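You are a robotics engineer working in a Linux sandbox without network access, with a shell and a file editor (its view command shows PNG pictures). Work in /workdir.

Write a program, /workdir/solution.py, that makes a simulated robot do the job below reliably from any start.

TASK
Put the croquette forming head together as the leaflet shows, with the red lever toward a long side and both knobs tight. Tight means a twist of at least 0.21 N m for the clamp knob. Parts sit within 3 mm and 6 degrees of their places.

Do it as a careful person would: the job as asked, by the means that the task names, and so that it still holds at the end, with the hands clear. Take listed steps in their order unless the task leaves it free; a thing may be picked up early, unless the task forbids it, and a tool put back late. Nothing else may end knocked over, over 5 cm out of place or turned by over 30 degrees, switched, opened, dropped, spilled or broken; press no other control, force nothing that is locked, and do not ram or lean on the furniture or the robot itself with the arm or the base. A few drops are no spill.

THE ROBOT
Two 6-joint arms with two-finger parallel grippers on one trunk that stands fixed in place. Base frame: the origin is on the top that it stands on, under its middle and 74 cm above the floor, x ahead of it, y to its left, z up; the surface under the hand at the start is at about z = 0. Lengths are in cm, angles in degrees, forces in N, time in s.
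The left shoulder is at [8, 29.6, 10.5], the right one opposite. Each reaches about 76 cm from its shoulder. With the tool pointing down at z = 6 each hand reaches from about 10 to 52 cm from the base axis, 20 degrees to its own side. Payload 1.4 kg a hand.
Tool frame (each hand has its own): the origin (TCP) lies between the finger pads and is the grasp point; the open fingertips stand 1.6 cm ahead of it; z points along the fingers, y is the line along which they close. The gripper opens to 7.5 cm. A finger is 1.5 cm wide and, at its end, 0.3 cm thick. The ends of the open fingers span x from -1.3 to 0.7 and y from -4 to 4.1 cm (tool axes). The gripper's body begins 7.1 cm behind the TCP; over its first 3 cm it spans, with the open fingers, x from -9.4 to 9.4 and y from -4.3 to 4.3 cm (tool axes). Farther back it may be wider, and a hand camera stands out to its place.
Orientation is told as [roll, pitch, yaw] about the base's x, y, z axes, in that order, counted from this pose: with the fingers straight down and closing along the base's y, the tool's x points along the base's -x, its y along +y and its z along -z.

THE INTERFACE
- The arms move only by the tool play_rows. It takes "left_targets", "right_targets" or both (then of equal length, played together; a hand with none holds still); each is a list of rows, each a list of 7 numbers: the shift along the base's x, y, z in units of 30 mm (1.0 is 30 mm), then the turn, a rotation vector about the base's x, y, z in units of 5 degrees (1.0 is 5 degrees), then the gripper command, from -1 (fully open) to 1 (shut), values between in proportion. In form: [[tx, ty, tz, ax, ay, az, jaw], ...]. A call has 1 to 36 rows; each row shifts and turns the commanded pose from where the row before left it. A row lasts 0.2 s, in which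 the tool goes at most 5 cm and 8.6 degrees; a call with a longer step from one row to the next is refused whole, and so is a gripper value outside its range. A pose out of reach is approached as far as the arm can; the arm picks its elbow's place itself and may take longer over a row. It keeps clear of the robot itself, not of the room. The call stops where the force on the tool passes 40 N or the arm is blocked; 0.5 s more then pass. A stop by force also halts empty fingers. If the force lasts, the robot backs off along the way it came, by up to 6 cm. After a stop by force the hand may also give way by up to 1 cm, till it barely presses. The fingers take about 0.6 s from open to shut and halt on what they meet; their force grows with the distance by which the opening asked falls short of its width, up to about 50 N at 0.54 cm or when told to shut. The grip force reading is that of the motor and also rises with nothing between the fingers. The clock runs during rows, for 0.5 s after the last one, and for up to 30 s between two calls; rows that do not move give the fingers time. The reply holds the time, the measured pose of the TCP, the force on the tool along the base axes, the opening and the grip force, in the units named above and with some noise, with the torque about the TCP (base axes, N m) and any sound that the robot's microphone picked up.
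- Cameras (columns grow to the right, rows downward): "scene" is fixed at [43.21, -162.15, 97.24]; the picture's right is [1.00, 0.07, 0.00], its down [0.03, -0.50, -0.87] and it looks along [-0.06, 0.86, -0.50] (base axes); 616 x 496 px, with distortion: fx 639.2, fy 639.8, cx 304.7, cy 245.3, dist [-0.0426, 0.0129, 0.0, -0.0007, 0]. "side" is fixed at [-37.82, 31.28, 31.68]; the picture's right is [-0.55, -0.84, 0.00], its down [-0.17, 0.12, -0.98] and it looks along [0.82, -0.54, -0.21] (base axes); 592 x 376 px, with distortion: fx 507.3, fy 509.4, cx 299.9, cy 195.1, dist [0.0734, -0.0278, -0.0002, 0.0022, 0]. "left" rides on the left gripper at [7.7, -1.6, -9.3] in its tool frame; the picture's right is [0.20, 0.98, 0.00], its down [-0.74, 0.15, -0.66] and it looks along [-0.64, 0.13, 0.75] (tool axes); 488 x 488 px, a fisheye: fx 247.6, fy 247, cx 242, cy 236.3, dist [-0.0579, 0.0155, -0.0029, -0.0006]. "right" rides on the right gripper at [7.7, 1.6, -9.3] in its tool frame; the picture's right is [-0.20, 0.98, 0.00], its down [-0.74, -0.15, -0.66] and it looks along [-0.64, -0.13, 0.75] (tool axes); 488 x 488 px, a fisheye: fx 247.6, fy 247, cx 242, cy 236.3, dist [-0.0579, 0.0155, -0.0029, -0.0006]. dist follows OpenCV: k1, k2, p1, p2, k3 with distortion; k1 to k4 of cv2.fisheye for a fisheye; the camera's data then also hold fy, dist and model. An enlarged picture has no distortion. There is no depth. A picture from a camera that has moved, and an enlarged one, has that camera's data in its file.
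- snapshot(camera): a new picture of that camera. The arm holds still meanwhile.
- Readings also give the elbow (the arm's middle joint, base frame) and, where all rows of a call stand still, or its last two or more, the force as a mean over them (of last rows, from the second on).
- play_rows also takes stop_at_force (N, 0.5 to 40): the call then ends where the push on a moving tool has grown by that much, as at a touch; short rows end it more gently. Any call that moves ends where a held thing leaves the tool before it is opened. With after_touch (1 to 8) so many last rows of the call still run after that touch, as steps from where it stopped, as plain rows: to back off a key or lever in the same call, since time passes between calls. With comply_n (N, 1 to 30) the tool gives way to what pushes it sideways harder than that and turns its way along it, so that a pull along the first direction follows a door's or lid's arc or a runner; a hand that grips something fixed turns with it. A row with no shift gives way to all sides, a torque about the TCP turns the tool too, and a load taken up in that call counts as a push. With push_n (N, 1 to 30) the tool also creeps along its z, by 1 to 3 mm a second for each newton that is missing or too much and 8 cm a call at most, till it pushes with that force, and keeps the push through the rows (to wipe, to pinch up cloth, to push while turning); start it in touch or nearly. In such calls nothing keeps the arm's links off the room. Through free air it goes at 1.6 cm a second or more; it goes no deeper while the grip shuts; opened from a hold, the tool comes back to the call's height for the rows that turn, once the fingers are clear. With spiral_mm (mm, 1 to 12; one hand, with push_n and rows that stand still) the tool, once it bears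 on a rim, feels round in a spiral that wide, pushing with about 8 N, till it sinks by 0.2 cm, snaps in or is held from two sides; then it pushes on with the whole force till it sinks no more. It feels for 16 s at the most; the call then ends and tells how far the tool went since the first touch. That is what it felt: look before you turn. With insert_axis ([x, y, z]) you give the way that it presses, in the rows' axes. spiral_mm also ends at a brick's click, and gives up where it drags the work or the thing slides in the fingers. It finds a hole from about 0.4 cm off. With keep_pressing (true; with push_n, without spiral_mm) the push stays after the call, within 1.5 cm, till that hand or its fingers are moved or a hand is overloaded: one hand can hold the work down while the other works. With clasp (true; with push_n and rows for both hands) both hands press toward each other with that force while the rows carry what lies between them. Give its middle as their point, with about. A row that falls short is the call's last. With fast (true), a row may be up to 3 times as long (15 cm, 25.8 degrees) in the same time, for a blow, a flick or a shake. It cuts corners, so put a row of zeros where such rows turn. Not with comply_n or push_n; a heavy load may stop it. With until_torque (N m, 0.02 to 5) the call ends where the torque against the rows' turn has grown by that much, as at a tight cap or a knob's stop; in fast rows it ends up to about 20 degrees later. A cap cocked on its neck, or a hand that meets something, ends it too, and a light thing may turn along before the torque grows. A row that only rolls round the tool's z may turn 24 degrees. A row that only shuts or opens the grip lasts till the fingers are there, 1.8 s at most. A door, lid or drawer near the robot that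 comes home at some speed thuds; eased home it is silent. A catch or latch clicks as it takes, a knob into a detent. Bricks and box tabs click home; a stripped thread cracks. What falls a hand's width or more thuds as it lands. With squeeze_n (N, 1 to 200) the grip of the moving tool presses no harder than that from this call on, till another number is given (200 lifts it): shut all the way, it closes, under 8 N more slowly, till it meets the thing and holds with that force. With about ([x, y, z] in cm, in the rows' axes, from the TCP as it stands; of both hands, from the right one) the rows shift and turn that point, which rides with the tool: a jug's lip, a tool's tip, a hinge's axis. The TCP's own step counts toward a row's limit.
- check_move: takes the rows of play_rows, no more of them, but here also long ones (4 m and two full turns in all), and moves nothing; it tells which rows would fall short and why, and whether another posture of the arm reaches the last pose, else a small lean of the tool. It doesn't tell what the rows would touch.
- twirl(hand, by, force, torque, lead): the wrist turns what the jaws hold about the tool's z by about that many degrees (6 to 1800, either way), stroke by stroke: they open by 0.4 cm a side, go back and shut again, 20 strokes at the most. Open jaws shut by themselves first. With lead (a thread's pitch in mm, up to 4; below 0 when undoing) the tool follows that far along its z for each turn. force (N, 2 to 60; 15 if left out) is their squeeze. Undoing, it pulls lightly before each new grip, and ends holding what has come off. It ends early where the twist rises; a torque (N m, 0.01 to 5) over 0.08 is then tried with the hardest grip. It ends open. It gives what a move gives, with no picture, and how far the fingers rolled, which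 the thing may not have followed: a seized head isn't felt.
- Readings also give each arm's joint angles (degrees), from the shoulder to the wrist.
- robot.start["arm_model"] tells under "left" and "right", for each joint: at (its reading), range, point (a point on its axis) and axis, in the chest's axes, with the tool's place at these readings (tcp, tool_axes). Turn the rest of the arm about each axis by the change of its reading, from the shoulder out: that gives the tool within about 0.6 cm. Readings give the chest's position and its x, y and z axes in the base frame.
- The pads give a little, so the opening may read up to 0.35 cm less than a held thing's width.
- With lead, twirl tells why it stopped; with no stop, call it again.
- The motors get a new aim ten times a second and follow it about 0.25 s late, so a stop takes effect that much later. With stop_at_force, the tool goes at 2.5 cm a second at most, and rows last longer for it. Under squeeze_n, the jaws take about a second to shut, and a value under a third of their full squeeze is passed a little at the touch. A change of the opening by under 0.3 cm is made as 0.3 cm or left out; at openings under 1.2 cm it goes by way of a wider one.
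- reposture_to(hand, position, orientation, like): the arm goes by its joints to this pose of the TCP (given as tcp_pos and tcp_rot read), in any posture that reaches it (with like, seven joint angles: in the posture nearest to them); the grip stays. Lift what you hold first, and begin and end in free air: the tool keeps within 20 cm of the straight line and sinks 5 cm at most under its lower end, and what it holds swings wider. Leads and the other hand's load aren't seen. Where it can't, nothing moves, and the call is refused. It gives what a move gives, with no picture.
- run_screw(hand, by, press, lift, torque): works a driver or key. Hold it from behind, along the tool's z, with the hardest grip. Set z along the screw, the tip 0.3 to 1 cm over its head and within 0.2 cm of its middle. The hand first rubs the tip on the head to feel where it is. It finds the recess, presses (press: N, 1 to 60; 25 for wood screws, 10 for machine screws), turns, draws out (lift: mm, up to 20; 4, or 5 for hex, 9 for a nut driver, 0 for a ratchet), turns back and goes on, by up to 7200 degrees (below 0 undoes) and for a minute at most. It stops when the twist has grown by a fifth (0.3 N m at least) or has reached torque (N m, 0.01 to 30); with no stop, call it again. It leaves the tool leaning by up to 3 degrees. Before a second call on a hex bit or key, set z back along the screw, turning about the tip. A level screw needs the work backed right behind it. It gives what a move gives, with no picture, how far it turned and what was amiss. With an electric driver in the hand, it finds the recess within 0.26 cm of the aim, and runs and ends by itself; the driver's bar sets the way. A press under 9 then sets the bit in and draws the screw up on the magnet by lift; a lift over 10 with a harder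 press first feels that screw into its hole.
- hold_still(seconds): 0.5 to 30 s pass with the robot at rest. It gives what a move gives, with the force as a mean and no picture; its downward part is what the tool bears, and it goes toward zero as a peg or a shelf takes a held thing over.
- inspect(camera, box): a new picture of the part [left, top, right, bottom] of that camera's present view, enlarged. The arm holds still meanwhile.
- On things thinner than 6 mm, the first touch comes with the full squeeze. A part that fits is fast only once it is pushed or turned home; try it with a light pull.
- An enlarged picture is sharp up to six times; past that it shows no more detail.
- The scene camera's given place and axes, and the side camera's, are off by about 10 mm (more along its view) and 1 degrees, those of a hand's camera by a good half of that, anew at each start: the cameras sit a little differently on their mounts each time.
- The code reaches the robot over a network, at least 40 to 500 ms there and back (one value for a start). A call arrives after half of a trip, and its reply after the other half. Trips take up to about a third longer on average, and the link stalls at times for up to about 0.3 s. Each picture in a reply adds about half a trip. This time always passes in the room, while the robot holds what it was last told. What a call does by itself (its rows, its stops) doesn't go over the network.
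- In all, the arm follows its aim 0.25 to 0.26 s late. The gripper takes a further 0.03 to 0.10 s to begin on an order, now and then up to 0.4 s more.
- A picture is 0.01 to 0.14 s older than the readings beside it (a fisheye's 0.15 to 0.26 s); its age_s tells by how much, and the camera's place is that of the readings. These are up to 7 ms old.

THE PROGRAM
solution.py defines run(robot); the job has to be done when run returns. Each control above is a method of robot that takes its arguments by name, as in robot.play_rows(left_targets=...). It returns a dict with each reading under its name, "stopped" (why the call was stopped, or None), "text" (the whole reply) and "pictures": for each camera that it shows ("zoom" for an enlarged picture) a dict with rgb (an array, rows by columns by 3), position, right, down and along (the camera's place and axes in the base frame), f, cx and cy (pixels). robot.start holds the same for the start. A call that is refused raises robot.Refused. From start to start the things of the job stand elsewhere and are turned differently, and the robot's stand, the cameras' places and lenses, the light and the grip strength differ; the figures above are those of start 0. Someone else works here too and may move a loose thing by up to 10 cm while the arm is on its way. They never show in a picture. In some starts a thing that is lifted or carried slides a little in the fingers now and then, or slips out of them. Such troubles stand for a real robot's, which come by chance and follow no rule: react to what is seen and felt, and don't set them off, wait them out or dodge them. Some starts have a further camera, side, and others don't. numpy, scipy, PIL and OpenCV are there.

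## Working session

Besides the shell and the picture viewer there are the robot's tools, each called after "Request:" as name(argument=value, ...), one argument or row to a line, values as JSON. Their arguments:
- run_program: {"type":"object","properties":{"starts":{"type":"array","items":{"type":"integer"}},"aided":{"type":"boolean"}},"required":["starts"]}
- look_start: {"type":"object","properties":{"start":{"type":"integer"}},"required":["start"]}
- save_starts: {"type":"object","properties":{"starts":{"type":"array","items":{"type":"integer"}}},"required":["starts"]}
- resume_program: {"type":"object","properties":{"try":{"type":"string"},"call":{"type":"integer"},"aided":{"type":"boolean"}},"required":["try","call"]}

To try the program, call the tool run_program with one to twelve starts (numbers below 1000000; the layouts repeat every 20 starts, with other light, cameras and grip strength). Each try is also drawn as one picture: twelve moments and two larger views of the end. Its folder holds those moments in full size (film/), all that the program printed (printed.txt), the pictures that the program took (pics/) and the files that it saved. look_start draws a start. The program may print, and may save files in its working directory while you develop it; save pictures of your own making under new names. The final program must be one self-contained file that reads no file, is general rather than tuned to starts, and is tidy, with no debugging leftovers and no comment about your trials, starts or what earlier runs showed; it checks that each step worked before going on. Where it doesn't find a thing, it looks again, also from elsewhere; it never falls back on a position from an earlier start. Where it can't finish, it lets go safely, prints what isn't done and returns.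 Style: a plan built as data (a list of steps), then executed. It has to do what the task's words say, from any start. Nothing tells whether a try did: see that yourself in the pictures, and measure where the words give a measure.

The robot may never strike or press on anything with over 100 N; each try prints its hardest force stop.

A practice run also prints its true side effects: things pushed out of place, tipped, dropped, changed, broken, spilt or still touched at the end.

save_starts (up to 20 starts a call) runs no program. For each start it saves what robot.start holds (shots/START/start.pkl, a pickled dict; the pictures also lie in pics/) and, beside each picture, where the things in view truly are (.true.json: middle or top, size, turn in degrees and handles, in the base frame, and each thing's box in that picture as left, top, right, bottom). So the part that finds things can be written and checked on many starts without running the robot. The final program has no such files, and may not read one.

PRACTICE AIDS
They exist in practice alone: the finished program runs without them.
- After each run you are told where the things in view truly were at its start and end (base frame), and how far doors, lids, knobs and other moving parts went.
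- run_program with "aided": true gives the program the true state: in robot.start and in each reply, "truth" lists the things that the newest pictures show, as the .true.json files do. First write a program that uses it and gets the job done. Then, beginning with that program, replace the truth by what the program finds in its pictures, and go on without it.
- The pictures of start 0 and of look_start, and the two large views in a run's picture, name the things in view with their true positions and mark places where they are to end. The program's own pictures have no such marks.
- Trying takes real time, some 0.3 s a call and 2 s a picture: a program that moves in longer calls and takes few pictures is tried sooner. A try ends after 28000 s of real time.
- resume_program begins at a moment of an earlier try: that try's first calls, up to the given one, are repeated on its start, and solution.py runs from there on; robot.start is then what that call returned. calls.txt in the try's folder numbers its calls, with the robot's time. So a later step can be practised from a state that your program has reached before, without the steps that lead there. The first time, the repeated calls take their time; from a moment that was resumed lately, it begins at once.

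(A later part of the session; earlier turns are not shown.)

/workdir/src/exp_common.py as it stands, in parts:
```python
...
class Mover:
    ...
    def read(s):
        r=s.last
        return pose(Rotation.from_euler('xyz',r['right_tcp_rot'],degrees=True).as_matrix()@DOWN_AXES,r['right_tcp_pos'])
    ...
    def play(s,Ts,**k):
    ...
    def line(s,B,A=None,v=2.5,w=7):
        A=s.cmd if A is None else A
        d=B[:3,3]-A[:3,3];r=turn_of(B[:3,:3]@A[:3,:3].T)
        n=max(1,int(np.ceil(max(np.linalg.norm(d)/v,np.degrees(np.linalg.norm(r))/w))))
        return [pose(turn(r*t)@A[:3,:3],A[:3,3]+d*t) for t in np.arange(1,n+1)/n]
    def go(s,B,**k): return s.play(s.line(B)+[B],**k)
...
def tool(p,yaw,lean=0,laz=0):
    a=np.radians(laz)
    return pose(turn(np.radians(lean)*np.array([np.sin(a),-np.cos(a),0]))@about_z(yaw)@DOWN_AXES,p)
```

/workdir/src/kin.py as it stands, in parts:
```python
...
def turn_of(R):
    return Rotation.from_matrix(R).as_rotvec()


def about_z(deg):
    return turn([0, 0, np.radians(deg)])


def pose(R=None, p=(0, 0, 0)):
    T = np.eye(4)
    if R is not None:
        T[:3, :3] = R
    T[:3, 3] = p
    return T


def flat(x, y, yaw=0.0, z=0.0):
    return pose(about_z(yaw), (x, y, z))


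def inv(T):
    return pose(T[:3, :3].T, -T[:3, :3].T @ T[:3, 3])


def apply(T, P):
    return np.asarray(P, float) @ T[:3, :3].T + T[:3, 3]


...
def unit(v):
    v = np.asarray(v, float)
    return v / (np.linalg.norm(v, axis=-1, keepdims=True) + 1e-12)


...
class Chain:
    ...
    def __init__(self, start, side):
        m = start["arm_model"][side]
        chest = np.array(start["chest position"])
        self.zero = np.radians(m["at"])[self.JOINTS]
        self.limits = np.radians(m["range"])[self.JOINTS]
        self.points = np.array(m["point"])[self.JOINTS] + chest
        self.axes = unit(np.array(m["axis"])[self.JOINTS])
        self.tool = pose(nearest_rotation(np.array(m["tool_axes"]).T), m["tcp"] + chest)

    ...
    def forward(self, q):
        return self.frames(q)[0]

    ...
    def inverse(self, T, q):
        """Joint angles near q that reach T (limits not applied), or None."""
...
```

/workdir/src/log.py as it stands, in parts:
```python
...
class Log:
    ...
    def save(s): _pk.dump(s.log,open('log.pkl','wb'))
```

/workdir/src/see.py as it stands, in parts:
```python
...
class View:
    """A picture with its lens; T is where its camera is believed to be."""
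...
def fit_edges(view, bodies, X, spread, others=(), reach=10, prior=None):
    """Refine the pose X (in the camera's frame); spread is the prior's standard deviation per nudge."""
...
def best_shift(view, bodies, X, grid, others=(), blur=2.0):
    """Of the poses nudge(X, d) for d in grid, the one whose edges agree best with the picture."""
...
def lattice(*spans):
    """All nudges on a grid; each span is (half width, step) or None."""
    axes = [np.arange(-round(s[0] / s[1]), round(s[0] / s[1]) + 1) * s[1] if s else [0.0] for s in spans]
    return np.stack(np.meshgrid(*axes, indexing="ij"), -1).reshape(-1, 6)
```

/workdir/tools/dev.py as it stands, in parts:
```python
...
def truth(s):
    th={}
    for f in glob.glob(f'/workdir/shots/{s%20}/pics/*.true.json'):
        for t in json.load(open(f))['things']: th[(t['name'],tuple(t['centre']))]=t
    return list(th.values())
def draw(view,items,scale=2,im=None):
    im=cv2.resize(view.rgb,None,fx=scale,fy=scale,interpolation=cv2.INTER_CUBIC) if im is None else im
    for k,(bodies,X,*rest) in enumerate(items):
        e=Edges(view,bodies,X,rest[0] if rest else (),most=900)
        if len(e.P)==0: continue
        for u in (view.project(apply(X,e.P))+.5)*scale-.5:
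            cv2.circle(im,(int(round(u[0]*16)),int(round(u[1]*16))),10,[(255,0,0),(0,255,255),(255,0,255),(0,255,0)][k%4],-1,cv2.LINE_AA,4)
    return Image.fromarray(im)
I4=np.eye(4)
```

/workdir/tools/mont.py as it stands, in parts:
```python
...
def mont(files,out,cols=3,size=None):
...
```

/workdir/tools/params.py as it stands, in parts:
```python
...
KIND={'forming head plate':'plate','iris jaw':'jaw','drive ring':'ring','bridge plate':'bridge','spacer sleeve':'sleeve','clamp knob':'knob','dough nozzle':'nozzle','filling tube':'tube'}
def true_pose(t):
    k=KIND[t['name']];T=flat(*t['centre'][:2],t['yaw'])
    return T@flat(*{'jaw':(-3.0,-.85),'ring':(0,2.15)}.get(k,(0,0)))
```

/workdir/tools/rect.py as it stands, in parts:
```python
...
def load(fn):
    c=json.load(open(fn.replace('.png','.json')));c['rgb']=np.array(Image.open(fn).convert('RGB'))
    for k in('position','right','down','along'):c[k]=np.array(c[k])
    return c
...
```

```bash
cd /workdir; cat src/log.py src/exp_common.py; cat tools/dev.py tools/params.py tools/mont.py tools/plot.py; cat tools/t8.py
```

```text
import pickle as _pk, time as _time
class Log:
    def __init__(s,robot): s.r=robot; s.start=robot.start; s.log=[('start',{},s.strip(robot.start))]; s.Refused=robot.Refused; s.n=0
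    def strip(s,r):
        d=dict(r); d['pictures']={k:{a:b for a,b in p.items() if a!='rgb'} for k,p in r.get('pictures',{}).items()}; return d
    def __getattr__(s,n):
        def f(**k):
            r=getattr(s.r,n)(**k); s.log.append((n,k,s.strip(r))); return r
        return f
    def save(s): _pk.dump(s.log,open('log.pkl','wb'))
np.set_printoptions(precision=2,suppress=True,linewidth=200)
class Mover:
    def __init__(s,R):
        s.R=R; s.ch=Chain(R.start,'right'); s.last=R.start; s.cmd=s.read(); s.jaw=-1
    def read(s):
        r=s.last
        return pose(Rotation.from_euler('xyz',r['right_tcp_rot'],degrees=True).as_matrix()@DOWN_AXES,r['right_tcp_pos'])
    def q(s): return np.radians(s.last['right_joint angles'])[s.ch.JOINTS]
    def play(s,Ts,**k):
        rows=[];A=s.cmd
        for T in Ts:
            rows.append(list((T[:3,3]-A[:3,3])/3)+list(np.degrees(turn_of(T[:3,:3]@A[:3,:3].T))/5)+[s.jaw]);A=T
        for i in range(0,len(rows),36):
            s.last=s.R.play_rows(right_targets=[[float(x) for x in r] for r in rows[i:i+36]],**k)
            if s.last['stopped']: print('STOP',s.last['stopped'])
        s.cmd=A
        return s.last
    def line(s,B,A=None,v=2.5,w=7):
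        A=s.cmd if A is None else A
        d=B[:3,3]-A[:3,3];r=turn_of(B[:3,:3]@A[:3,:3].T)
        n=max(1,int(np.ceil(max(np.linalg.norm(d)/v,np.degrees(np.linalg.norm(r))/w))))
        return [pose(turn(r*t)@A[:3,:3],A[:3,3]+d*t) for t in np.arange(1,n+1)/n]
    def go(s,B,**k): return s.play(s.line(B)+[B],**k)
    def goq(s,q1):
        q0=s.ch.inverse(s.cmd,s.q())
        n=int(np.ceil(np.degrees(np.abs(q1-q0).sum())/7))+1
        return s.play([s.ch.forward(q0+(q1-q0)*t) for t in np.arange(1,n+1)/n]+[s.ch.forward(q1)])
def tool(p,yaw,lean=0,laz=0):
    a=np.radians(laz)
    return pose(turn(np.radians(lean)*np.array([np.sin(a),-np.cos(a),0]))@about_z(yaw)@DOWN_AXES,p)
import json,pickle,glob,sys,os
sys.path.insert(0,'/workdir/tools')
for _f in ['kin','shapes','see']: exec(open(f'/workdir/src/{_f}.py').read())
from PIL import Image
from mont import mont
np.set_printoptions(precision=3,suppress=True,linewidth=200)
def loadpic(fn):
    c=json.load(open(fn.replace('.png','.json')));c['rgb']=np.array(Image.open(fn).convert('RGB'));return c
def truth(s):
    th={}
    for f in glob.glob(f'/workdir/shots/{s%20}/pics/*.true.json'):
        for t in json.load(open(f))['things']: th[(t['name'],tuple(t['centre']))]=t
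    return list(th.values())
def draw(view,items,scale=2,im=None):
    im=cv2.resize(view.rgb,None,fx=scale,fy=scale,interpolation=cv2.INTER_CUBIC) if im is None else im
    for k,(bodies,X,*rest) in enumerate(items):
        e=Edges(view,bodies,X,rest[0] if rest else (),most=900)
        if len(e.P)==0: continue
        for u in (view.project(apply(X,e.P))+.5)*scale-.5:
            cv2.circle(im,(int(round(u[0]*16)),int(round(u[1]*16))),10,[(255,0,0),(0,255,255),(255,0,255),(0,255,0)][k%4],-1,cv2.LINE_AA,4)
    return Image.fromarray(im)
I4=np.eye(4)
PAR=dict(
 plate=dict(hx=9.5,hy=6.5,cr=1.6,t=1.2,hole=1.55,px=4.68,py=0.575,pr=.29,pt=2.3,pb=.1,sx=7.8,sr=.38,st=6.95,sb=.07),
 jaw=dict(ax=.153,ay=1.16,a1=30.,a2=30.,R=5.81,cx=0.,cy=0.,t=1.38,hr=.367,gx=2.926,gy=1.1,gr=.6,gt=3.,gb=.15),
 ring=dict(R=5.6,t=.6,hole=1.5,hx=2.894,hy=1.113,hr=.75,w=1.21,L=8.7,kx=0.,kr=.9,kt=3.4,kb=.2,ky=8.6),
 bridge=dict(sx=7.8,er=1.58,mr=2.78,mx=.22,t=.98,hole=1.57,hr=.485),
 sleeve=dict(r=.89,t=3.15,bore=.44,m=.1),
 knob=dict(r=1.47,z=.35,t=1.8,bore=.44,r2=1.1),
 nozzle=dict(r=1.99,z=1.,t=3.4,bore=.85,m=.15,r2=1.48),
 tube=dict(r=1.19,z=3.,t=4.38,bore=.5,r2=.8),
)
def build(kind,p):
    g=type('P',(),p);S=Shape()
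    if kind=='plate':
        o=np.vstack([arc(sx*(g.hx-g.cr),sy*(g.hy-g.cr),g.cr,a,a+90) for sx,sy,a in[(1,1,0),(-1,1,90),(-1,-1,180),(1,-1,270)]])
        S.slab(o,[(0,0,g.hole)],0,g.t)
        for k in range(6):
            x,y,_=about_z(60*k)@[g.px,g.py,0];S.post(x,y,g.pr,g.t,g.pt,g.pb)
        for s in(1,-1):S.post(s*g.sx,0,g.sr,g.t,g.st,g.sb)
    if kind=='jaw':
        A=np.array([g.ax,g.ay]);c=np.array([g.cx,g.cy]);E=[]
        for a in(-g.a2,g.a1):
            d=np.array(polar(1,a));b=(A-c)@d;E.append(A+d*(-b+np.sqrt(b*b-(A-c)@(A-c)+g.R**2)))
        an=[np.degrees(np.arctan2(*(e-c)[::-1])) for e in E]
        S.slab(np.vstack([A,arc(*c,g.R,*an)]),[(4.7,.55,g.hr)],0,g.t,[A]+E)
        S.post(g.gx,g.gy,g.gr,g.t,g.gt,g.gb,foot=False)
    if kind=='ring':
        a=np.degrees(np.arcsin(g.w/g.R))
        o=np.vstack([arc(0,0,g.R,-90+a,270-a),arc(0,-g.L,g.w,180,360)])
        S.slab(o,[(0,0,g.hole)]+[(*(about_z(60*k)@[g.hx,g.hy,0])[:2],g.hr) for k in range(6)],0,g.t)
        S.post(g.kx,-g.ky,g.kr,g.t,g.kt,g.kb)
    if kind=='bridge':
        a=np.degrees(np.arccos((g.mr-g.er)/(g.sx-g.mx)))
        o=np.vstack([arc(g.sx,0,g.er,-a,a),[[g.mx,g.mr],[-g.mx,g.mr]],arc(-g.sx,0,g.er,180-a,180+a),[[-g.mx,-g.mr],[g.mx,-g.mr]]])
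        S.slab(o,[(0,0,g.hole),(g.sx,0,g.hr),(-g.sx,0,g.hr)],0,g.t)
    if kind=='sleeve':S.post(0,0,g.r,0,g.t,0,g.bore,g.m)
    if kind=='knob':S.post(0,0,g.r,g.z,g.t,0,g.bore).post(0,0,g.r2,0,g.z)
    if kind=='nozzle':S.post(0,0,g.r,g.z,g.t,0,g.bore,g.m).post(0,0,g.r2,0,g.z)
    if kind=='tube':S.post(0,0,g.r,g.z,g.t,0,g.bore).post(0,0,g.r2,0,g.z)
    return S
KIND={'forming head plate':'plate','iris jaw':'jaw','drive ring':'ring','bridge plate':'bridge','spacer sleeve':'sleeve','clamp knob':'knob','dough nozzle':'nozzle','filling tube':'tube'}
def true_pose(t):
    k=KIND[t['name']];T=flat(*t['centre'][:2],t['yaw'])
    return T@flat(*{'jaw':(-3.0,-.85),'ring':(0,2.15)}.get(k,(0,0)))
import sys
from PIL import Image, ImageDraw
def mont(files,out,cols=3,size=None):
    ims=[Image.open(f).convert('RGB') if isinstance(f,str) else f for f in files]
    if size: ims=[i.resize((size,int(i.height*size/i.width)),Image.LANCZOS) for i in ims]
    w=max(i.width for i in ims);h=max(i.height for i in ims)
    W=Image.new('RGB',(w*min(cols,len(ims)),h*((len(ims)+cols-1)//cols)))
    for k,i in enumerate(ims):
        W.paste(i,((k%cols)*w,(k//cols)*h))
        if isinstance(files[k],str): ImageDraw.Draw(W).text(((k%cols)*w+3,(k//cols)*h+3),files[k].split('/')[-1],fill=(255,255,0))
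    W.save(out)
if __name__=='__main__':
    a=sys.argv[1:]
    mont(a[3:],a[0],int(a[1]),int(a[2]) or None)
import numpy as np,cv2
from PIL import Image
def plot(series,title='',w=300,h=220,line=False):
    im=np.full((h,w,3),255,np.uint8);X=np.concatenate([np.asarray(s[0],float) for s in series]);Y=np.concatenate([np.asarray(s[1],float) for s in series])
    x0,x1,y0,y1=X.min(),X.max()+1e-9,Y.min(),Y.max()+1e-9
    f=lambda x,y:(int(35+(x-x0)/(x1-x0)*(w-45)),int(h-20-(y-y0)/(y1-y0)*(h-40)))
    if y0<0<y1:cv2.line(im,f(x0,0),f(x1,0),(200,200,200))
    for k,s in enumerate(series):
        c=[(220,0,0),(0,0,220),(0,150,0),(200,0,200),(0,160,160),(120,120,0)][k%6];P=[f(x,y) for x,y in zip(s[0],s[1])]
        for p in P:cv2.circle(im,p,2,c,-1)
        if line:cv2.polylines(im,[np.array(P)],False,c,1)
    for t,p in[(title,(40,12)),(f'{y1:.2f}',(0,24)),(f'{y0:.2f}',(0,h-22)),(f'{x0:.1f}',(30,h-4)),(f'{x1:.1f}',(w-45,h-4))]:cv2.putText(im,t,p,0,.38,(0,0,0))
    return Image.fromarray(im)
exec(open('/workdir/tools/dev.py').read())
from scipy.optimize import least_squares
D=pickle.load(open('/workdir/tools/cal005.pkl','rb'))
def torque(ch,q):
    T,P,A=ch.frames(q)
    pts=[((P[1]+P[2])/2,1.2,1),((P[2]+P[3])/2,1.0,2),(P[3]*.5+P[4]*.5,.5,3),(P[5],.4,4),(apply(T,[-4,0,-8]),.6,5)]
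    return np.array([sum(m*np.cross(c-P[i],[0,0,-9.81])@A[i]/100 for c,m,l in pts if l>=i) for i in range(6)])
for s in D:
    ch=Chain(D[s]['start'],'right');TC=D[s]['TC'];O=D[s]['obs'];W=D[s]['W']
    tq=np.array([torque(ch,o['q']) for o in O])
    dq=np.diff([ch.zero]+[o['q'] for o in O],axis=0);sg=np.sign(dq)
    for mode in('off','off+k','off+k+b'):
        def model(x,i):
            q=O[i]['q']+x[:6]
            if 'k' in mode:q=q+x[15:21]*tq[i]
            if 'b' in mode:q=q+x[21:27]*sg[i]
            return nudge(ch.forward(q)@TC,x[6:12]),nudge(W,[x[12],x[13],0,0,0,x[14]])
        def errs(x):
            out=[]
            for i,o in enumerate(O):
                C,Wp=model(x,i);out.append(gap(C,Wp@inv(o['X'])))
            return np.array(out)
        def res(x): return np.r_[(errs(x)/[.1,.1,.1,.004,.004,.004]).ravel(),x[:6]/.05,x[6:9]/.5,x[9:12]/.01,x[12:14]/.03,x[14]/.005,x[15:]/.05]
        sol=least_squares(res,np.zeros(27));x=sol.x;e=errs(x)
        print(s,mode,'rms',e[:,:3].std(0),np.degrees(e[:,3:].std(0)));print('   off',np.degrees(x[:6]),'mount',x[6:9],np.degrees(x[9:12]),'k',np.degrees(x[15:21]),'b',np.degrees(x[21:]))
    print(tq.min(0),tq.max(0))
    # per-joint residuals
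    r=[]
    for i,o in enumerate(O):
        C,Wp=model(x,i);r.append(np.degrees(ch.inverse(nudge(Wp@inv(o['X']),np.zeros(6))@inv(nudge(TC,x[6:12])),o['q'])-o['q']))
    r=np.array(r);print('std',r.std(0));pickle.dump((r,sg,tq,[o['q'] for o in O],dq),open(f'/workdir/tools/res{s}.pkl','wb'))
```

View /workdir/start0/pics/000_scene.png

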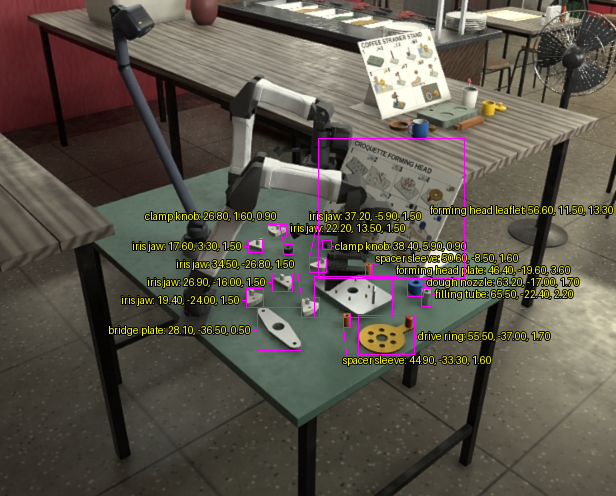

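View /workdir/start0/pics/000_right.png

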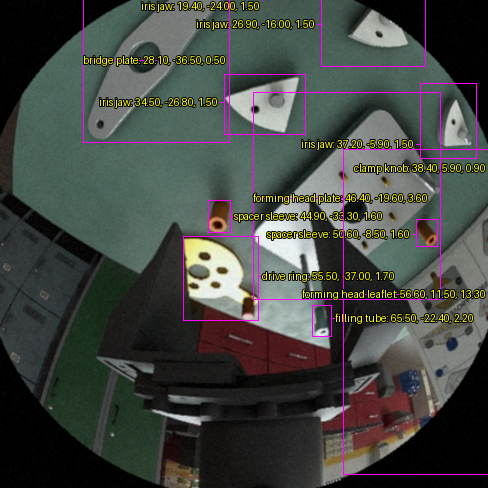

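```bash
cd /workdir; cat > /tmp/a.py <<'E'
exec(open('/workdir/tools/dev.py').read())
from params import *
ims=[]
for s in range(20):
    im=np.full((330,330,3),255,np.uint8);sc=4
    f=lambda p:(int(330-(p[1]+58)*sc),int(325-(p[0])*sc))
    for r in(20,30,40,50,60):cv2.circle(im,f((6,-30)),r*sc,(225,225,225))
    for t in truth(s):
        if t['name'] in KIND:
            T=true_pose(t);k=KIND[t['name']]
            c={'plate':(0,0,0),'jaw':(90,90,90),'ring':(200,160,0),'bridge':(0,140,0),'sleeve':(255,100,0),'knob':(0,0,0),'nozzle':(0,0,255),'tube':(0,180,180)}[k]
            for p in apply(T,SHAPES[k].points):cv2.circle(im,f(p),0,c,-1)
        elif 'leaflet' in t['name'] and 'forming' in t['name']:
            T=flat(*t['centre'][:2],t['yaw']);a,b=t['size'][0]/2,t['size'][1]/2
            cv2.polylines(im,[np.array([f(p) for p in apply(T,[[a,b,0],[-a,b,0],[-a,-b,0],[a,-b,0]])])],True,(255,0,255))
    cv2.putText(im,str(s),(5,15),0,.5,(255,0,0));ims.append(Image.fromarray(im))
mont(ims,'/tmp/lay.png',5)
for t in truth(0):print({k:v for k,v in t.items() if k in('name','centre','yaw','size')})
st=pickle.load(open('/workdir/shots/0/start.pkl','rb'));print(st['arm_model']['right'])
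E
python /tmp/a.py
```

```text
Traceback (most recent call last):
  File "/tmp/a.py", line 10, in <module>
    T=true_pose(t);k=KIND[t['name']]
  File "/workdir/tools/params.py", line 42, in true_pose
    k=KIND[t['name']];T=flat(*t['centre'][:2],t['yaw'])
                        ^^^^
NameError: name 'flat' is not defined. Did you mean: 'float'?
```

View /tmp/lay.png

```text
The path /tmp/lay.png does not exist. Please provide a valid path.
```

```bash
cd /workdir; cat >> tools/dev.py <<'E'
KIND={'forming head plate':'plate','iris jaw':'jaw','drive ring':'ring','bridge plate':'bridge','spacer sleeve':'sleeve','clamp knob':'knob','dough nozzle':'nozzle','filling tube':'tube'}
def true_pose(t):
    k=KIND[t['name']];T=flat(*t['centre'][:2],t['yaw'])
    return T@flat(*{'jaw':(-3.0,-.85),'ring':(0,2.15)}.get(k,(0,0)))
E
sed -i '/from params/d' /tmp/a.py; python /tmp/a.py
```

```text
{'name': 'forming head plate', 'centre': [46.4, -19.6, 3.6], 'size': [19.0, 13.0, 7.2], 'yaw': -47.0}
{'name': 'iris jaw', 'centre': [26.9, -16.0, 1.5], 'size': [5.6, 5.5, 3.0], 'yaw': -10.0}
{'name': 'iris jaw', 'centre': [22.2, 13.5, 1.5], 'size': [5.6, 5.5, 3.0], 'yaw': -157.0}
{'name': 'iris jaw', 'centre': [34.5, -26.8, 1.5], 'size': [5.6, 5.5, 3.0], 'yaw': -51.0}
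{'name': 'iris jaw', 'centre': [19.4, -24.0, 1.5], 'size': [5.6, 5.5, 3.0], 'yaw': -50.0}
{'name': 'iris jaw', 'centre': [37.2, -5.9, 1.5], 'size': [5.6, 5.5, 3.0], 'yaw': -114.0}
{'name': 'iris jaw', 'centre': [17.6, 3.3, 1.5], 'size': [5.6, 5.5, 3.0], 'yaw': 127.0}
{'name': 'drive ring', 'centre': [55.5, -37.0, 1.7], 'size': [11.2, 15.5, 3.4], 'yaw': 128.0}
{'name': 'bridge plate', 'centre': [28.1, -36.5, 0.5], 'size': [18.8, 5.6, 1.0], 'yaw': -54.0}
{'name': 'dough nozzle', 'centre': [63.2, -17.0, 1.7], 'size': [4.0, 4.0, 3.4], 'yaw': -35.0}
{'name': 'filling tube', 'centre': [65.5, -22.4, 2.2], 'size': [2.4, 2.4, 4.4], 'yaw': -57.0}
{'name': 'spacer sleeve', 'centre': [50.6, -8.5, 1.6], 'size': [1.8, 1.7, 3.2], 'yaw': -139.0}
{'name': 'spacer sleeve', 'centre': [44.9, -33.3, 1.6], 'size': [1.8, 1.7, 3.2], 'yaw': 29.0}
{'name': 'clamp knob', 'centre': [38.4, 5.9, 0.9], 'size': [3.0, 3.0, 1.8], 'yaw': 59.0}
{'name': 'clamp knob', 'centre': [26.8, 1.6, 0.9], 'size': [3.0, 3.0, 1.8], 'yaw': 175.0}
{'name': 'forming head leaflet', 'centre': [56.6, 11.5, 13.3], 'size': [42.0, 19.3, 26.5], 'yaw': -44.0}
{'at': [0.35, 26.65, 0.0, 73.57, 81.79, 89.79, 0.48], 'range': [[-148.0, 173.0], [-88.0, 118.0], [0.0, 0.0], [2.0, 175.0], [-88.0, 88.0], [2.0, 178.0], [-118.0, 118.0]], 'point': [[6.0, -30.0, -4.09], [8.0, -29.99, 0.0], [8.0, -29.99, 0.0], [19.84, -29.91, 23.6], [45.02, -29.76, 25.16], [48.7, -29.74, 17.62], [44.63, -29.75, 14.23]], 'axis': [[0.0, 0.0, 1.0], [-0.0061, 1.0, 0.0], [0.0, 0.0, 0.0], [-0.0061, 1.0, 0.0], [-0.0061, 1.0, 0.0], [-0.9994, -0.0061, 0.0351], [-0.0351, 0.0034, -0.9994]], 'slides': [False, False, False, False, False, False, False], 'tcp': [39.78, -29.7, 1.3], 'tool_axes': [[-0.9994, 0.0024, 0.0351], [0.0025, 1.0, 0.0033], [-0.0351, 0.0034, -0.9994]]}
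```

View /tmp/lay.png

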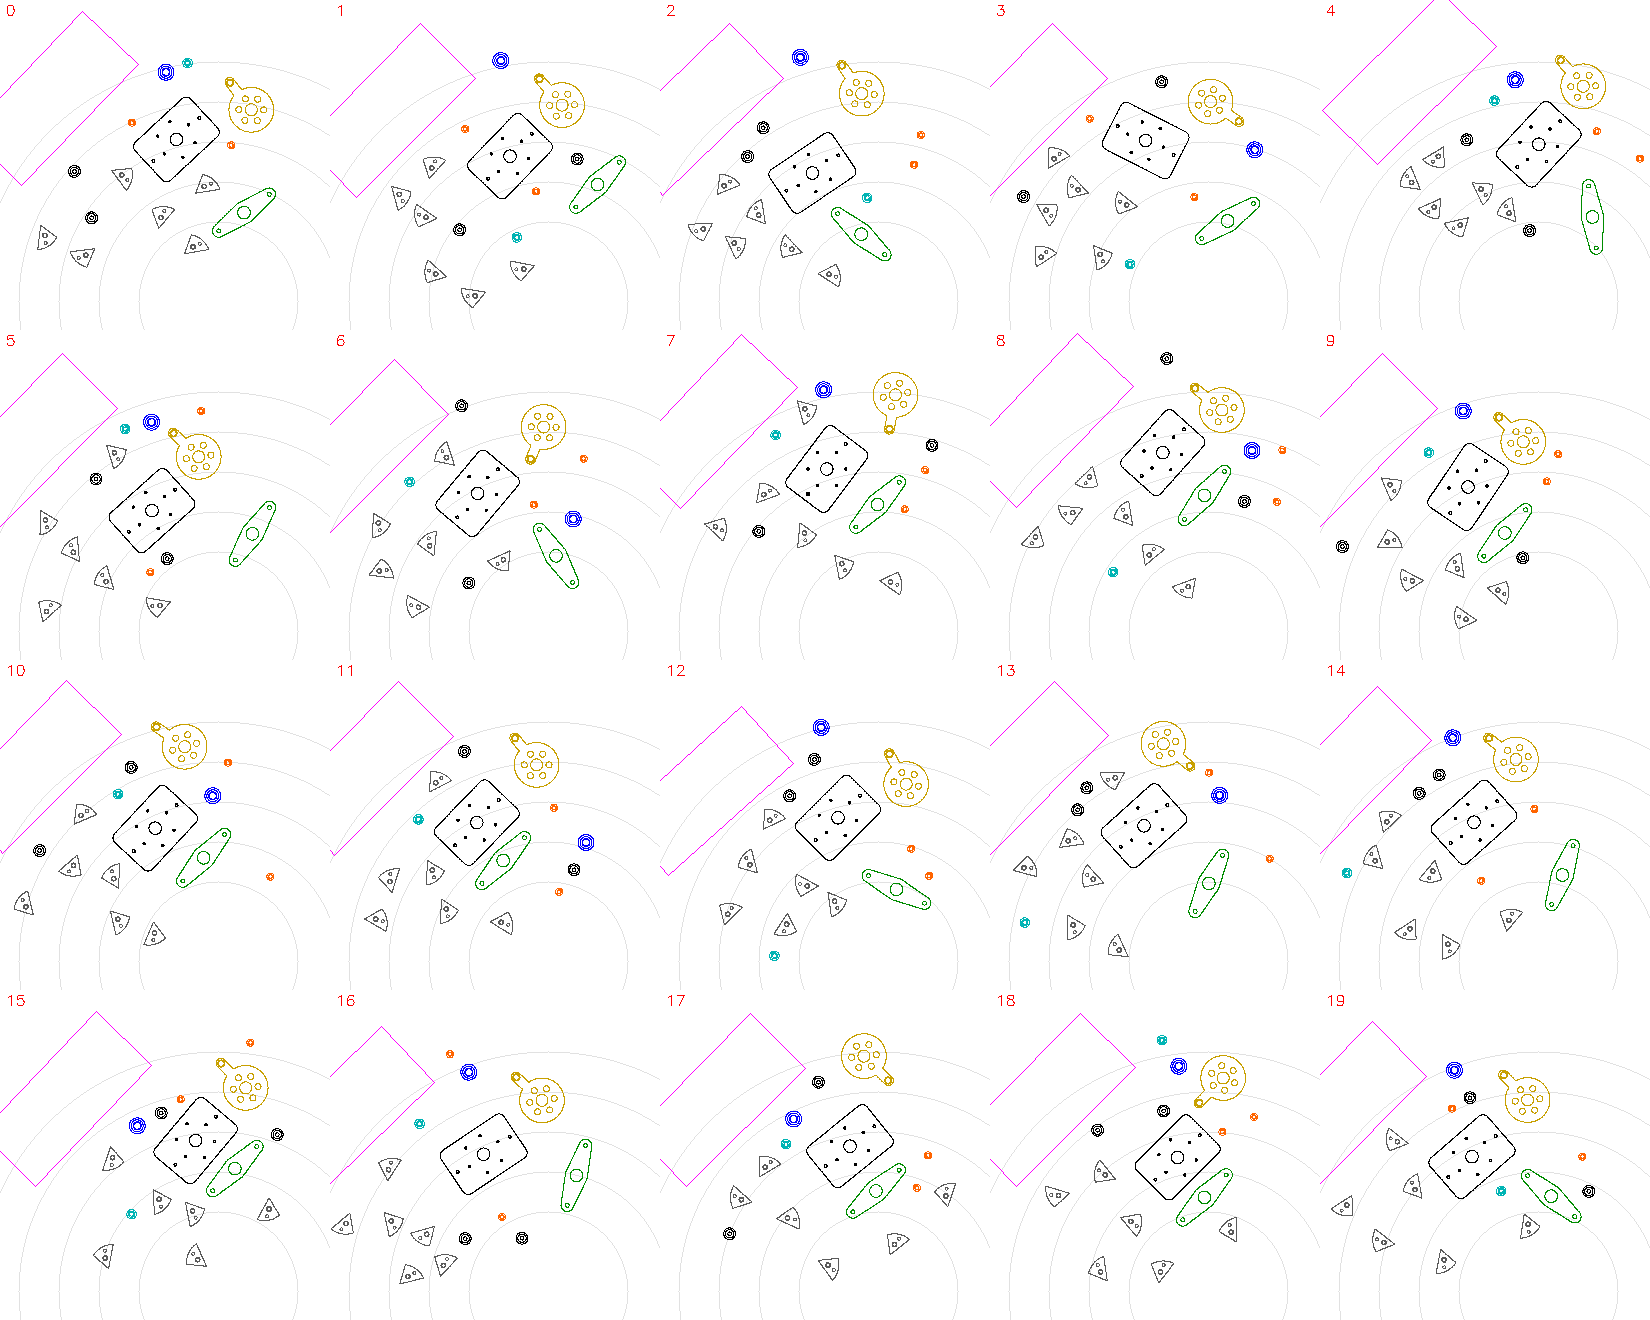

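```bash
cd /workdir; python - <<'E'
exec(open('/workdir/tools/dev.py').read())
for t in truth(16):
    if 'plate' in t['name']:print(t)
E
cat > src/exp4.py <<'E'
def run(robot):
    R=Log(robot);M=Mover(R);ch=M.ch;rng=np.random.default_rng(1)
    pl=[t for t in R.start['truth'] if t['name']=='forming head plate'][0];P=flat(*pl['centre'][:2],pl['yaw'])
    az=np.degrees(np.arctan2(P[1,3]+30,P[0,3]-6))
    T0=tool(apply(P,[0,0,8.5]),az+10);M.go(pose(M.cmd[:3,:3],M.cmd[:3,3]+[0,0,1]));M.go(tool(apply(P,[0,0,12]),az+10,10,az));M.go(T0)
    q0=ch.inverse(T0,M.q());out=[]
    def rec(mode,T):
        q=ch.inverse(T,q0);F=M.read()
        out.append((mode,T,F,M.q(),R.inspect(camera='right',box=[144,40,344,240])['pictures']['zoom']))
        print(mode,F[:3,3]-T[:3,3],np.degrees(ch.inverse(F,q)-q))
    for mode in('approach','dither','dither2','slow'):
        for i in range(8):
            T=pose(about_z(rng.uniform(-1,1))@T0[:3,:3],T0[:3,3]+rng.uniform(-.3,.3,3));q=ch.inverse(T,q0)
            up=np.sign(ch.inverse(pose(T[:3,:3],T[:3,3]+[0,0,1]),q)-q);up[[0,4,5]]=1
            if mode=='approach':
                qs=[q+np.radians(a)*up for a in(1.2,1.2,.9,.6,.3,0,0)]
            elif mode=='slow':
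                qs=[q+np.radians(a)*up for a in[1.2,1.2]+list(np.linspace(1.2,0,12))+[0,0]]
            elif mode=='dither':
                qs=[q+np.radians(a)*up*(-1)**k for k,a in enumerate(np.linspace(1.0,0,16))]+[ch.inverse(T,q)]
            else:
                qs=[q+np.radians(a)*up*(-1)**(k//2) for k,a in enumerate(np.linspace(.8,0,24))]+[ch.inverse(T,q)]
            M.play([ch.forward(x) for x in qs]);rec(mode,T)
    r=R.hold_still(seconds=10);M.last=r;rec('wait',T)
    import pickle;pickle.dump(out,open('out.pkl','wb'))
    stud=apply(P,[-7.84,0,0]);M.jaw=0.2
    M.go(tool(stud+[0,0,11],az-30));M.go(tool(stud+[0,0,4.5],az-30));M.jaw=1;r=M.play([M.cmd]*4);print(r['text'])
    R.snapshot(camera='right')
    A=M.cmd;d=-unit(np.r_[P[:2,3]-[6,-30],0])
    for k in range(4):
        r=M.play(M.line(pose(A[:3,:3],A[:3,3]+d*2*(k+1)),v=.4));print(M.read()[:3,3]-M.cmd[:3,3],r['right_force'],r['right_ft_torque'])
    M.jaw=.2;M.play([M.cmd]*4);M.go(pose(M.cmd[:3,:3],M.cmd[:3,3]+[0,0,7]));R.snapshot(camera='right')
    R.save()
E
cat src/kin.py src/log.py src/exp_common.py src/exp4.py > solution.py
```

```text
{'name': 'forming head plate', 'centre': [40.2, -13.9, 3.6], 'size': [19.0, 13.0, 7.2], 'yaw': -56.0, 'tilt': 0, 'foot_top_z': [0.0, 7.2], 'box': [-23, 108, 56, 239]}
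{'name': 'bridge plate', 'centre': [34.9, -37.1, 0.5], 'size': [18.8, 5.6, 1.0], 'yaw': -17.0, 'tilt': 0, 'foot_top_z': [0.0, 1.0]}
```

Request:
run_program(
  starts=[16],
  aided=true,
)

```text
start 16: the program ran to its end; ended at 161 s after 80 calls; force stops 0; side effects: none; picture: runs/008_start16/film.png
truly, at the start (base frame, cm): forming head plate middle [40.2, -13.9, 3.6], turned -56.0 degrees; iris jaw middle [22.9, 20.8, 1.5], turned 160.0 degrees; iris jaw middle [12.4, -4.1, 1.5], turned -13.0 degrees; iris jaw middle [20.3, 0.6, 1.5], turned 136.0 degrees; iris jaw middle [9.5, 4.8, 1.5], turned -46.0 degrees; iris jaw middle [36.4, 9.6, 1.5], turned -3.0 degrees; iris jaw middle [23.3, 9.3, 1.5], turned -138.0 degrees; drive ring middle [55.1, -26.9, 1.7], turned 138.0 degrees; bridge plate middle [34.9, -37.1, 0.5], turned -17.0 degrees; dough nozzle middle [60.7, -10.2, 1.7], turned -95.0 degrees; filling tube middle [47.8, 2.1, 2.2], turned 97.0 degrees; spacer sleeve middle [24.5, -18.5, 1.6], turned 46.0 degrees; spacer sleeve middle [65.2, -5.5, 1.6], turned 10.0 degrees; clamp knob middle [19.1, -9.3, 0.9], turned 110.0 degrees; clamp knob middle [19.2, -23.5, 0.9], turned 50.0 degrees; forming head leaflet middle [50.6, 20.1, 13.3], turned -46.0 degrees
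truly, at the end (base frame, cm): forming head plate middle [37.4, -15.3, 3.6], turned -36.0 degrees; iris jaw middle [22.9, 20.8, 1.5], turned 160.0 degrees; iris jaw middle [12.4, -4.1, 1.5], turned -13.0 degrees; iris jaw middle [20.3, 0.6, 1.5], turned 136.0 degrees; iris jaw middle [9.5, 4.8, 1.5], turned -46.0 degrees; iris jaw middle [36.4, 9.6, 1.5], turned -3.0 degrees; iris jaw middle [23.3, 9.3, 1.5], turned -138.0 degrees; drive ring middle [55.1, -26.9, 1.7], turned 138.0 degrees; bridge plate middle [34.9, -37.1, 0.5], turned -17.0 degrees; dough nozzle middle [60.7, -10.2, 1.7], turned -95.0 degrees; filling tube middle [47.8, 2.1, 2.2], turned 97.0 degrees; spacer sleeve middle [24.5, -18.5, 1.6], turned 46.0 degrees; spacer sleeve middle [65.2, -5.5, 1.6], turned 10.0 degrees; clamp knob middle [19.1, -9.3, 0.9], turned 110.0 degrees; clamp knob middle [19.2, -23.5, 0.9], turned 50.0 degrees; forming head leaflet middle [50.6, 20.1, 13.3], turned -46.0 degrees
7 -0.05]
dither [-0.    0.13 -0.17] [ 0.11  0.4  -0.24  0.06 -0.17  0.  ]
dither [ 0.01  0.08 -0.19] [ 0.09  0.47 -0.26  0.1  -0.05 -0.03]
dither [ 0.04  0.09 -0.03] [ 0.12  0.18 -0.22  0.02  0.1   0.13]
dither [-0.02  0.09 -0.2 ] [ 0.04  0.3   0.   -0.08 -0.17  0.13]
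dither [-0.02  0.02 -0.08] [ 0.02  0.11  0.03 -0.02 -0.08 -0.07]
dither [-0.02  0.09 -0.07] [ 0.1   0.17 -0.09  0.03 -0.08  0.06]
dither2 [ 0.07  0.06 -0.05] [ 0.11  0.32 -0.36  0.13  0.12 -0.21]
dither2 [ 0.02  0.04 -0.13] [ 0.03  0.33 -0.19  0.08 -0.06 -0.15]
dither2 [-0.04  0.07 -0.1 ] [ 0.11  0.2  -0.05  0.06 -0.06 -0.19]
dither2 [-0.01  0.05 -0.14] [ 0.06  0.15  0.1  -0.13 -0.08 -0.18]
dither2 [ 0.    0.06 -0.01] [ 0.06  0.31 -0.43  0.34 -0.07 -0.11]
dither2 [-0.08 -0.01 -0.11] [ 0.04  0.26 -0.09  0.25 -0.03 -0.09]
dither2 [-0.06  0.03 -0.18] [ 0.03  0.46 -0.24  0.31 -0.12 -0.11]
dither2 [-0.01 -0.02 -0.03] [-0.04  0.18 -0.18  0.21 -0.07 -0.04]
slow [-0.04  0.09 -0.2 ] [ 0.18  0.78 -0.68  0.61  0.01 -0.2 ]
slow [ 0.    0.08 -0.27] [ 0.11  0.88 -0.66  0.49  0.01  0.03]
slow [ 0.13  0.07 -0.25] [-0.    0.97 -0.89  0.43 -0.02  0.03]
slow [ 0.02  0.16 -0.17] [ 0.25  1.21 -1.37  1.04  0.15  0.15]
slow [ 0.16  0.2  -0.17] [ 0.27  1.26 -1.53  0.84  0.28  0.19]
slow [ 0.15  0.19 -0.13] [ 0.14  1.49 -1.93  1.27 -0.08 -0.1 ]
slow [ 0.13  0.11 -0.15] [ 0.09  1.11 -1.33  0.82  0.09  0.17]
slow [ 0.15  0.17 -0.1 ] [ 0.07  1.02 -1.33  0.73 -0.13  0.08]
wait [ 0.15  0.15 -0.1 ] [ 0.05  1.   -1.29  0.72 -0.13  0.05]
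t: 151.0
left_tcp_pos: [29.8, 24.31, 13.41]
left_tcp_rot: [0.0, 1.2, 0.0]
left_force: [-0.3, -0.8, -0.2]
left_mean force: [0.05, 0.19, 0.04]
left_ft_torque: [-0.03, 0.01, -0.01]
left_grip_width: 7.51
left_finger_force: 0.1
left_joint angles: [11.3, 4.5, 0.0, 98.1, 78.6, 89.8, 11.2]
left_elbow: [10.0, 29.2, 36.79]
right_tcp_pos: [36.07, -6.49, 4.78]
right_tcp_rot: [2.2, 0.0, -4.5]
right_force: [-1.0, 1.5, 1.2]
right_mean force: [-0.86, 1.2, 0.59]
right_ft_torque: [-0.43, 0.05, 0.0]
right_grip_width: 0.78
right_finger_force: 53.1
right_joint angles: [33.2, 32.2, 0.0, 80.8, 65.7, 88.3, 37.7]
right_elbow: [19.4, -21.2, 32.81]
right joints allow a turn about the tool's z of: [80.0, -160.0]
chest position: [0.01, 0.01, 10.5]
chest axes: [[1.0, 0.0, 0.0], [0.0, 1.0, 0.0], [0.0, 0.0, 1.0]]
[1.77 1.63 0.48] [5.6, 6.4, 2.6] [-0.67, 0.21, -0.02]
[2.2  1.68 0.51] [6.5, 5.9, 3.0] [-0.69, 0.08, 0.0]
[2.51 1.64 0.52] [4.3, 5.3, 1.9] [-0.72, -0.03, 0.03]
[2.6  1.39 0.49] [4.8, 4.6, 2.5] [-0.63, 0.08, 0.02]
```

```bash
cd /workdir; head -12 runs/008_start16/printed.txt; cat runs/008_start16/calls.txt | tail -14; python - <<'E'
exec(open('/workdir/tools/dev.py').read())
out=pickle.load(open('/workdir/runs/008_start16/out.pkl','rb'))
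P=flat(40.2,-13.9,-56);B=[(SHAPES['plate'],I4)]
X=None;rows=[]
for mode,T,F,q,pic in out:
    v=View(pic)
    if X is None:
        X0=inv(v.read)@P
        X0,sc=best_shift(v,B,X0,lattice((1.5,.15),(1.5,.15),(1,.5),None,None,(.1,.025)),blur=4)
        X0=fit_edges(v,B,X0,[1,1,1,.1,.1,.1],reach=30).X
    else: X0=inv(v.read)@W
    f=fit_edges(v,B,X0,[1,1,1,.1,.1,.1],reach=16);f=fit_edges(v,B,f.X,[1,1,1,.1,.1,.1],reach=6);X=f.X
    if not rows: W=v.read@X;TC=inv(F)@v.read
    true=W@inv(X)@inv(TC);rows.append(1)
    print(mode,round(f.share,2),'true-read',true[:3,3]-F[:3,3],np.degrees(turn_of(true[:3,:3]@F[:3,:3].T)),'true-cmd',true[:3,3]-T[:3,3])
draw(v,[(B,X)]).save('/tmp/a.png')
E
```

```text
approach [ 0.05  0.04 -0.22] [ 0.11  0.8  -0.68  0.45  0.2   0.04]
approach [-0.07  0.04 -0.29] [ 0.16  0.52 -0.07  0.13  0.18  0.29]
approach [-0.15  0.07 -0.31] [0.29 0.47 0.1  0.1  0.3  0.3 ]
approach [-0.22  0.22 -0.33] [0.54 0.56 0.01 0.18 0.41 0.71]
approach [-0.15  0.15 -0.31] [ 0.39  0.55 -0.04  0.16  0.3   0.37]
approach [-0.02  0.13 -0.24] [ 0.2   0.42 -0.07 -0.07  0.15  0.41]
approach [-0.06  0.24 -0.28] [ 0.5   0.71 -0.41  0.22  0.49  0.64]
approach [-0.08  0.1  -0.44] [ 0.28  0.66  0.06 -0.06  0.3   0.32]
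dither [-0.03  0.07 -0.22] [ 0.13  0.34  0.01 -0.05  0.05  0.08]
dither [ 0.01  0.1  -0.14] [ 0.06  0.4  -0.29  0.12 -0.17 -0.05]
dither [-0.    0.13 -0.17] [ 0.11  0.4  -0.24  0.06 -0.17  0.  ]
dither [ 0.01  0.08 -0.19] [ 0.09  0.47 -0.26  0.1  -0.05 -0.03]
67 134.6 s inspect
68 145.3 s hold_still
69 145.4 s inspect
70 147.5 s play_rows
71 149.0 s play_rows
72 151.0 s play_rows
73 151.1 s snapshot
74 152.8 s play_rows
75 154.4 s play_rows
76 156.0 s play_rows
77 157.7 s play_rows
78 159.3 s play_rows
79 160.7 s play_rows
80 160.8 s snapshot
approach 0.74 true-read [0. 0. 0.] [-0.  0.  0.] true-cmd [ 0.05   0.044 -0.219]
approach 0.75 true-read [ 0.059  0.015 -0.046] [-0.124 -0.073 -0.03 ] true-cmd [-0.015  0.058 -0.331]
approach 0.75 true-read [ 0.076  0.052 -0.057] [-0.265 -0.074 -0.096] true-cmd [-0.07   0.12  -0.369]
approach 0.75 true-read [ 0.095  0.001 -0.041] [-0.091 -0.009 -0.013] true-cmd [-0.128  0.219 -0.373]
approach 0.74 true-read [ 0.09   0.037 -0.034] [-0.099  0.154 -0.023] true-cmd [-0.061  0.185 -0.342]
approach 0.74 true-read [ 0.004  0.043 -0.052] [-0.156 -0.028 -0.105] true-cmd [-0.014  0.172 -0.29 ]
approach 0.75 true-read [ 0.074  0.015 -0.022] [-0.069 -0.096 -0.063] true-cmd [ 0.009  0.25  -0.298]
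approach 0.75 true-read [ 0.075  0.036 -0.012] [-0.058 -0.163 -0.067] true-cmd [-0.007  0.136 -0.451]
dither 0.74 true-read [ 0.093 -0.072 -0.018] [-0.057 -0.029 -0.183] true-cmd [ 0.067 -0.    -0.239]
dither 0.74 true-read [ 0.092 -0.027 -0.015] [ 0.017  0.016 -0.09 ] true-cmd [ 0.104  0.078 -0.152]
dither 0.74 true-read [ 0.085 -0.021 -0.009] [-0.001 -0.162 -0.107] true-cmd [ 0.084  0.113 -0.175]
dither 0.73 true-read [ 0.11  -0.041 -0.018] [-0.019 -0.023 -0.143] true-cmd [ 0.125  0.042 -0.209]
dither 0.75 true-read [ 0.071 -0.089  0.012] [ 0.035 -0.134 -0.184] true-cmd [ 0.109  0.001 -0.02 ]
dither 0.74 true-read [ 0.113 -0.058  0.005] [ 0.032  0.09  -0.154] true-cmd [ 0.092  0.028 -0.194]
dither 0.74 true-read [ 0.104 -0.084 -0.01 ] [-0.036 -0.173 -0.135] true-cmd [ 0.087 -0.06  -0.093]
dither 0.73 true-read [ 0.075 -0.036 -0.04 ] [-0.19  -0.012 -0.107] true-cmd [ 0.051  0.057 -0.112]
dither2 0.73 true-read [ 0.088 -0.053 -0.023] [-0.125  0.103 -0.128] true-cmd [ 0.159  0.007 -0.076]
dither2 0.74 true-read [ 0.089 -0.046  0.012] [ 0.007  0.108 -0.143] true-cmd [ 0.11  -0.007 -0.118]
dither2 0.74 true-read [ 0.146 -0.081 -0.024] [-0.115 -0.012 -0.244] true-cmd [ 0.103 -0.015 -0.128]
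dither2 0.74 true-read [ 0.05  -0.046  0.004] [-0.1   -0.11  -0.111] true-cmd [ 0.039  0.008 -0.137]
dither2 0.74 true-read [ 0.116 -0.029 -0.002] [-0.087 -0.183 -0.111] true-cmd [ 0.119  0.029 -0.009]
dither2 0.74 true-read [ 0.113 -0.02  -0.031] [-0.138  0.001 -0.143] true-cmd [ 0.035 -0.025 -0.139]
dither2 0.74 true-read [ 0.111 -0.036 -0.01 ] [-0.124 -0.049 -0.079] true-cmd [ 0.051 -0.011 -0.187]
dither2 0.73 true-read [ 0.065 -0.051 -0.018] [-0.187  0.231 -0.211] true-cmd [ 0.051 -0.068 -0.051]
slow 0.74 true-read [ 0.029  0.025 -0.013] [-0.057 -0.125 -0.103] true-cmd [-0.011  0.116 -0.208]
slow 0.75 true-read [ 0.054 -0.001 -0.031] [-0.132 -0.1   -0.117] true-cmd [ 0.055  0.079 -0.3  ]
slow 0.74 true-read [ 0.055  0.023 -0.027] [-0.142 -0.078 -0.028] true-cmd [ 0.19   0.097 -0.274]
slow 0.74 true-read [ 0.102  0.053 -0.035] [-0.112  0.037 -0.114] true-cmd [ 0.126  0.208 -0.208]
slow 0.74 true-read [0.051 0.007 0.009] [ 0.042 -0.249 -0.085] true-cmd [ 0.213  0.208 -0.158]
slow 0.74 true-read [ 0.072  0.011 -0.014] [ 0.002 -0.249 -0.117] true-cmd [ 0.219  0.202 -0.147]
slow 0.75 true-read [0.06  0.001 0.01 ] [ 0.045 -0.22  -0.005] true-cmd [ 0.186  0.115 -0.139]
slow 0.73 true-read [ 0.066  0.048 -0.028] [-0.055  0.006 -0.05 ] true-cmd [ 0.215  0.222 -0.13 ]
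wait 0.72 true-read [ 0.069  0.038 -0.019] [-0.057  0.044 -0.094] true-cmd [ 0.218  0.192 -0.121]
```

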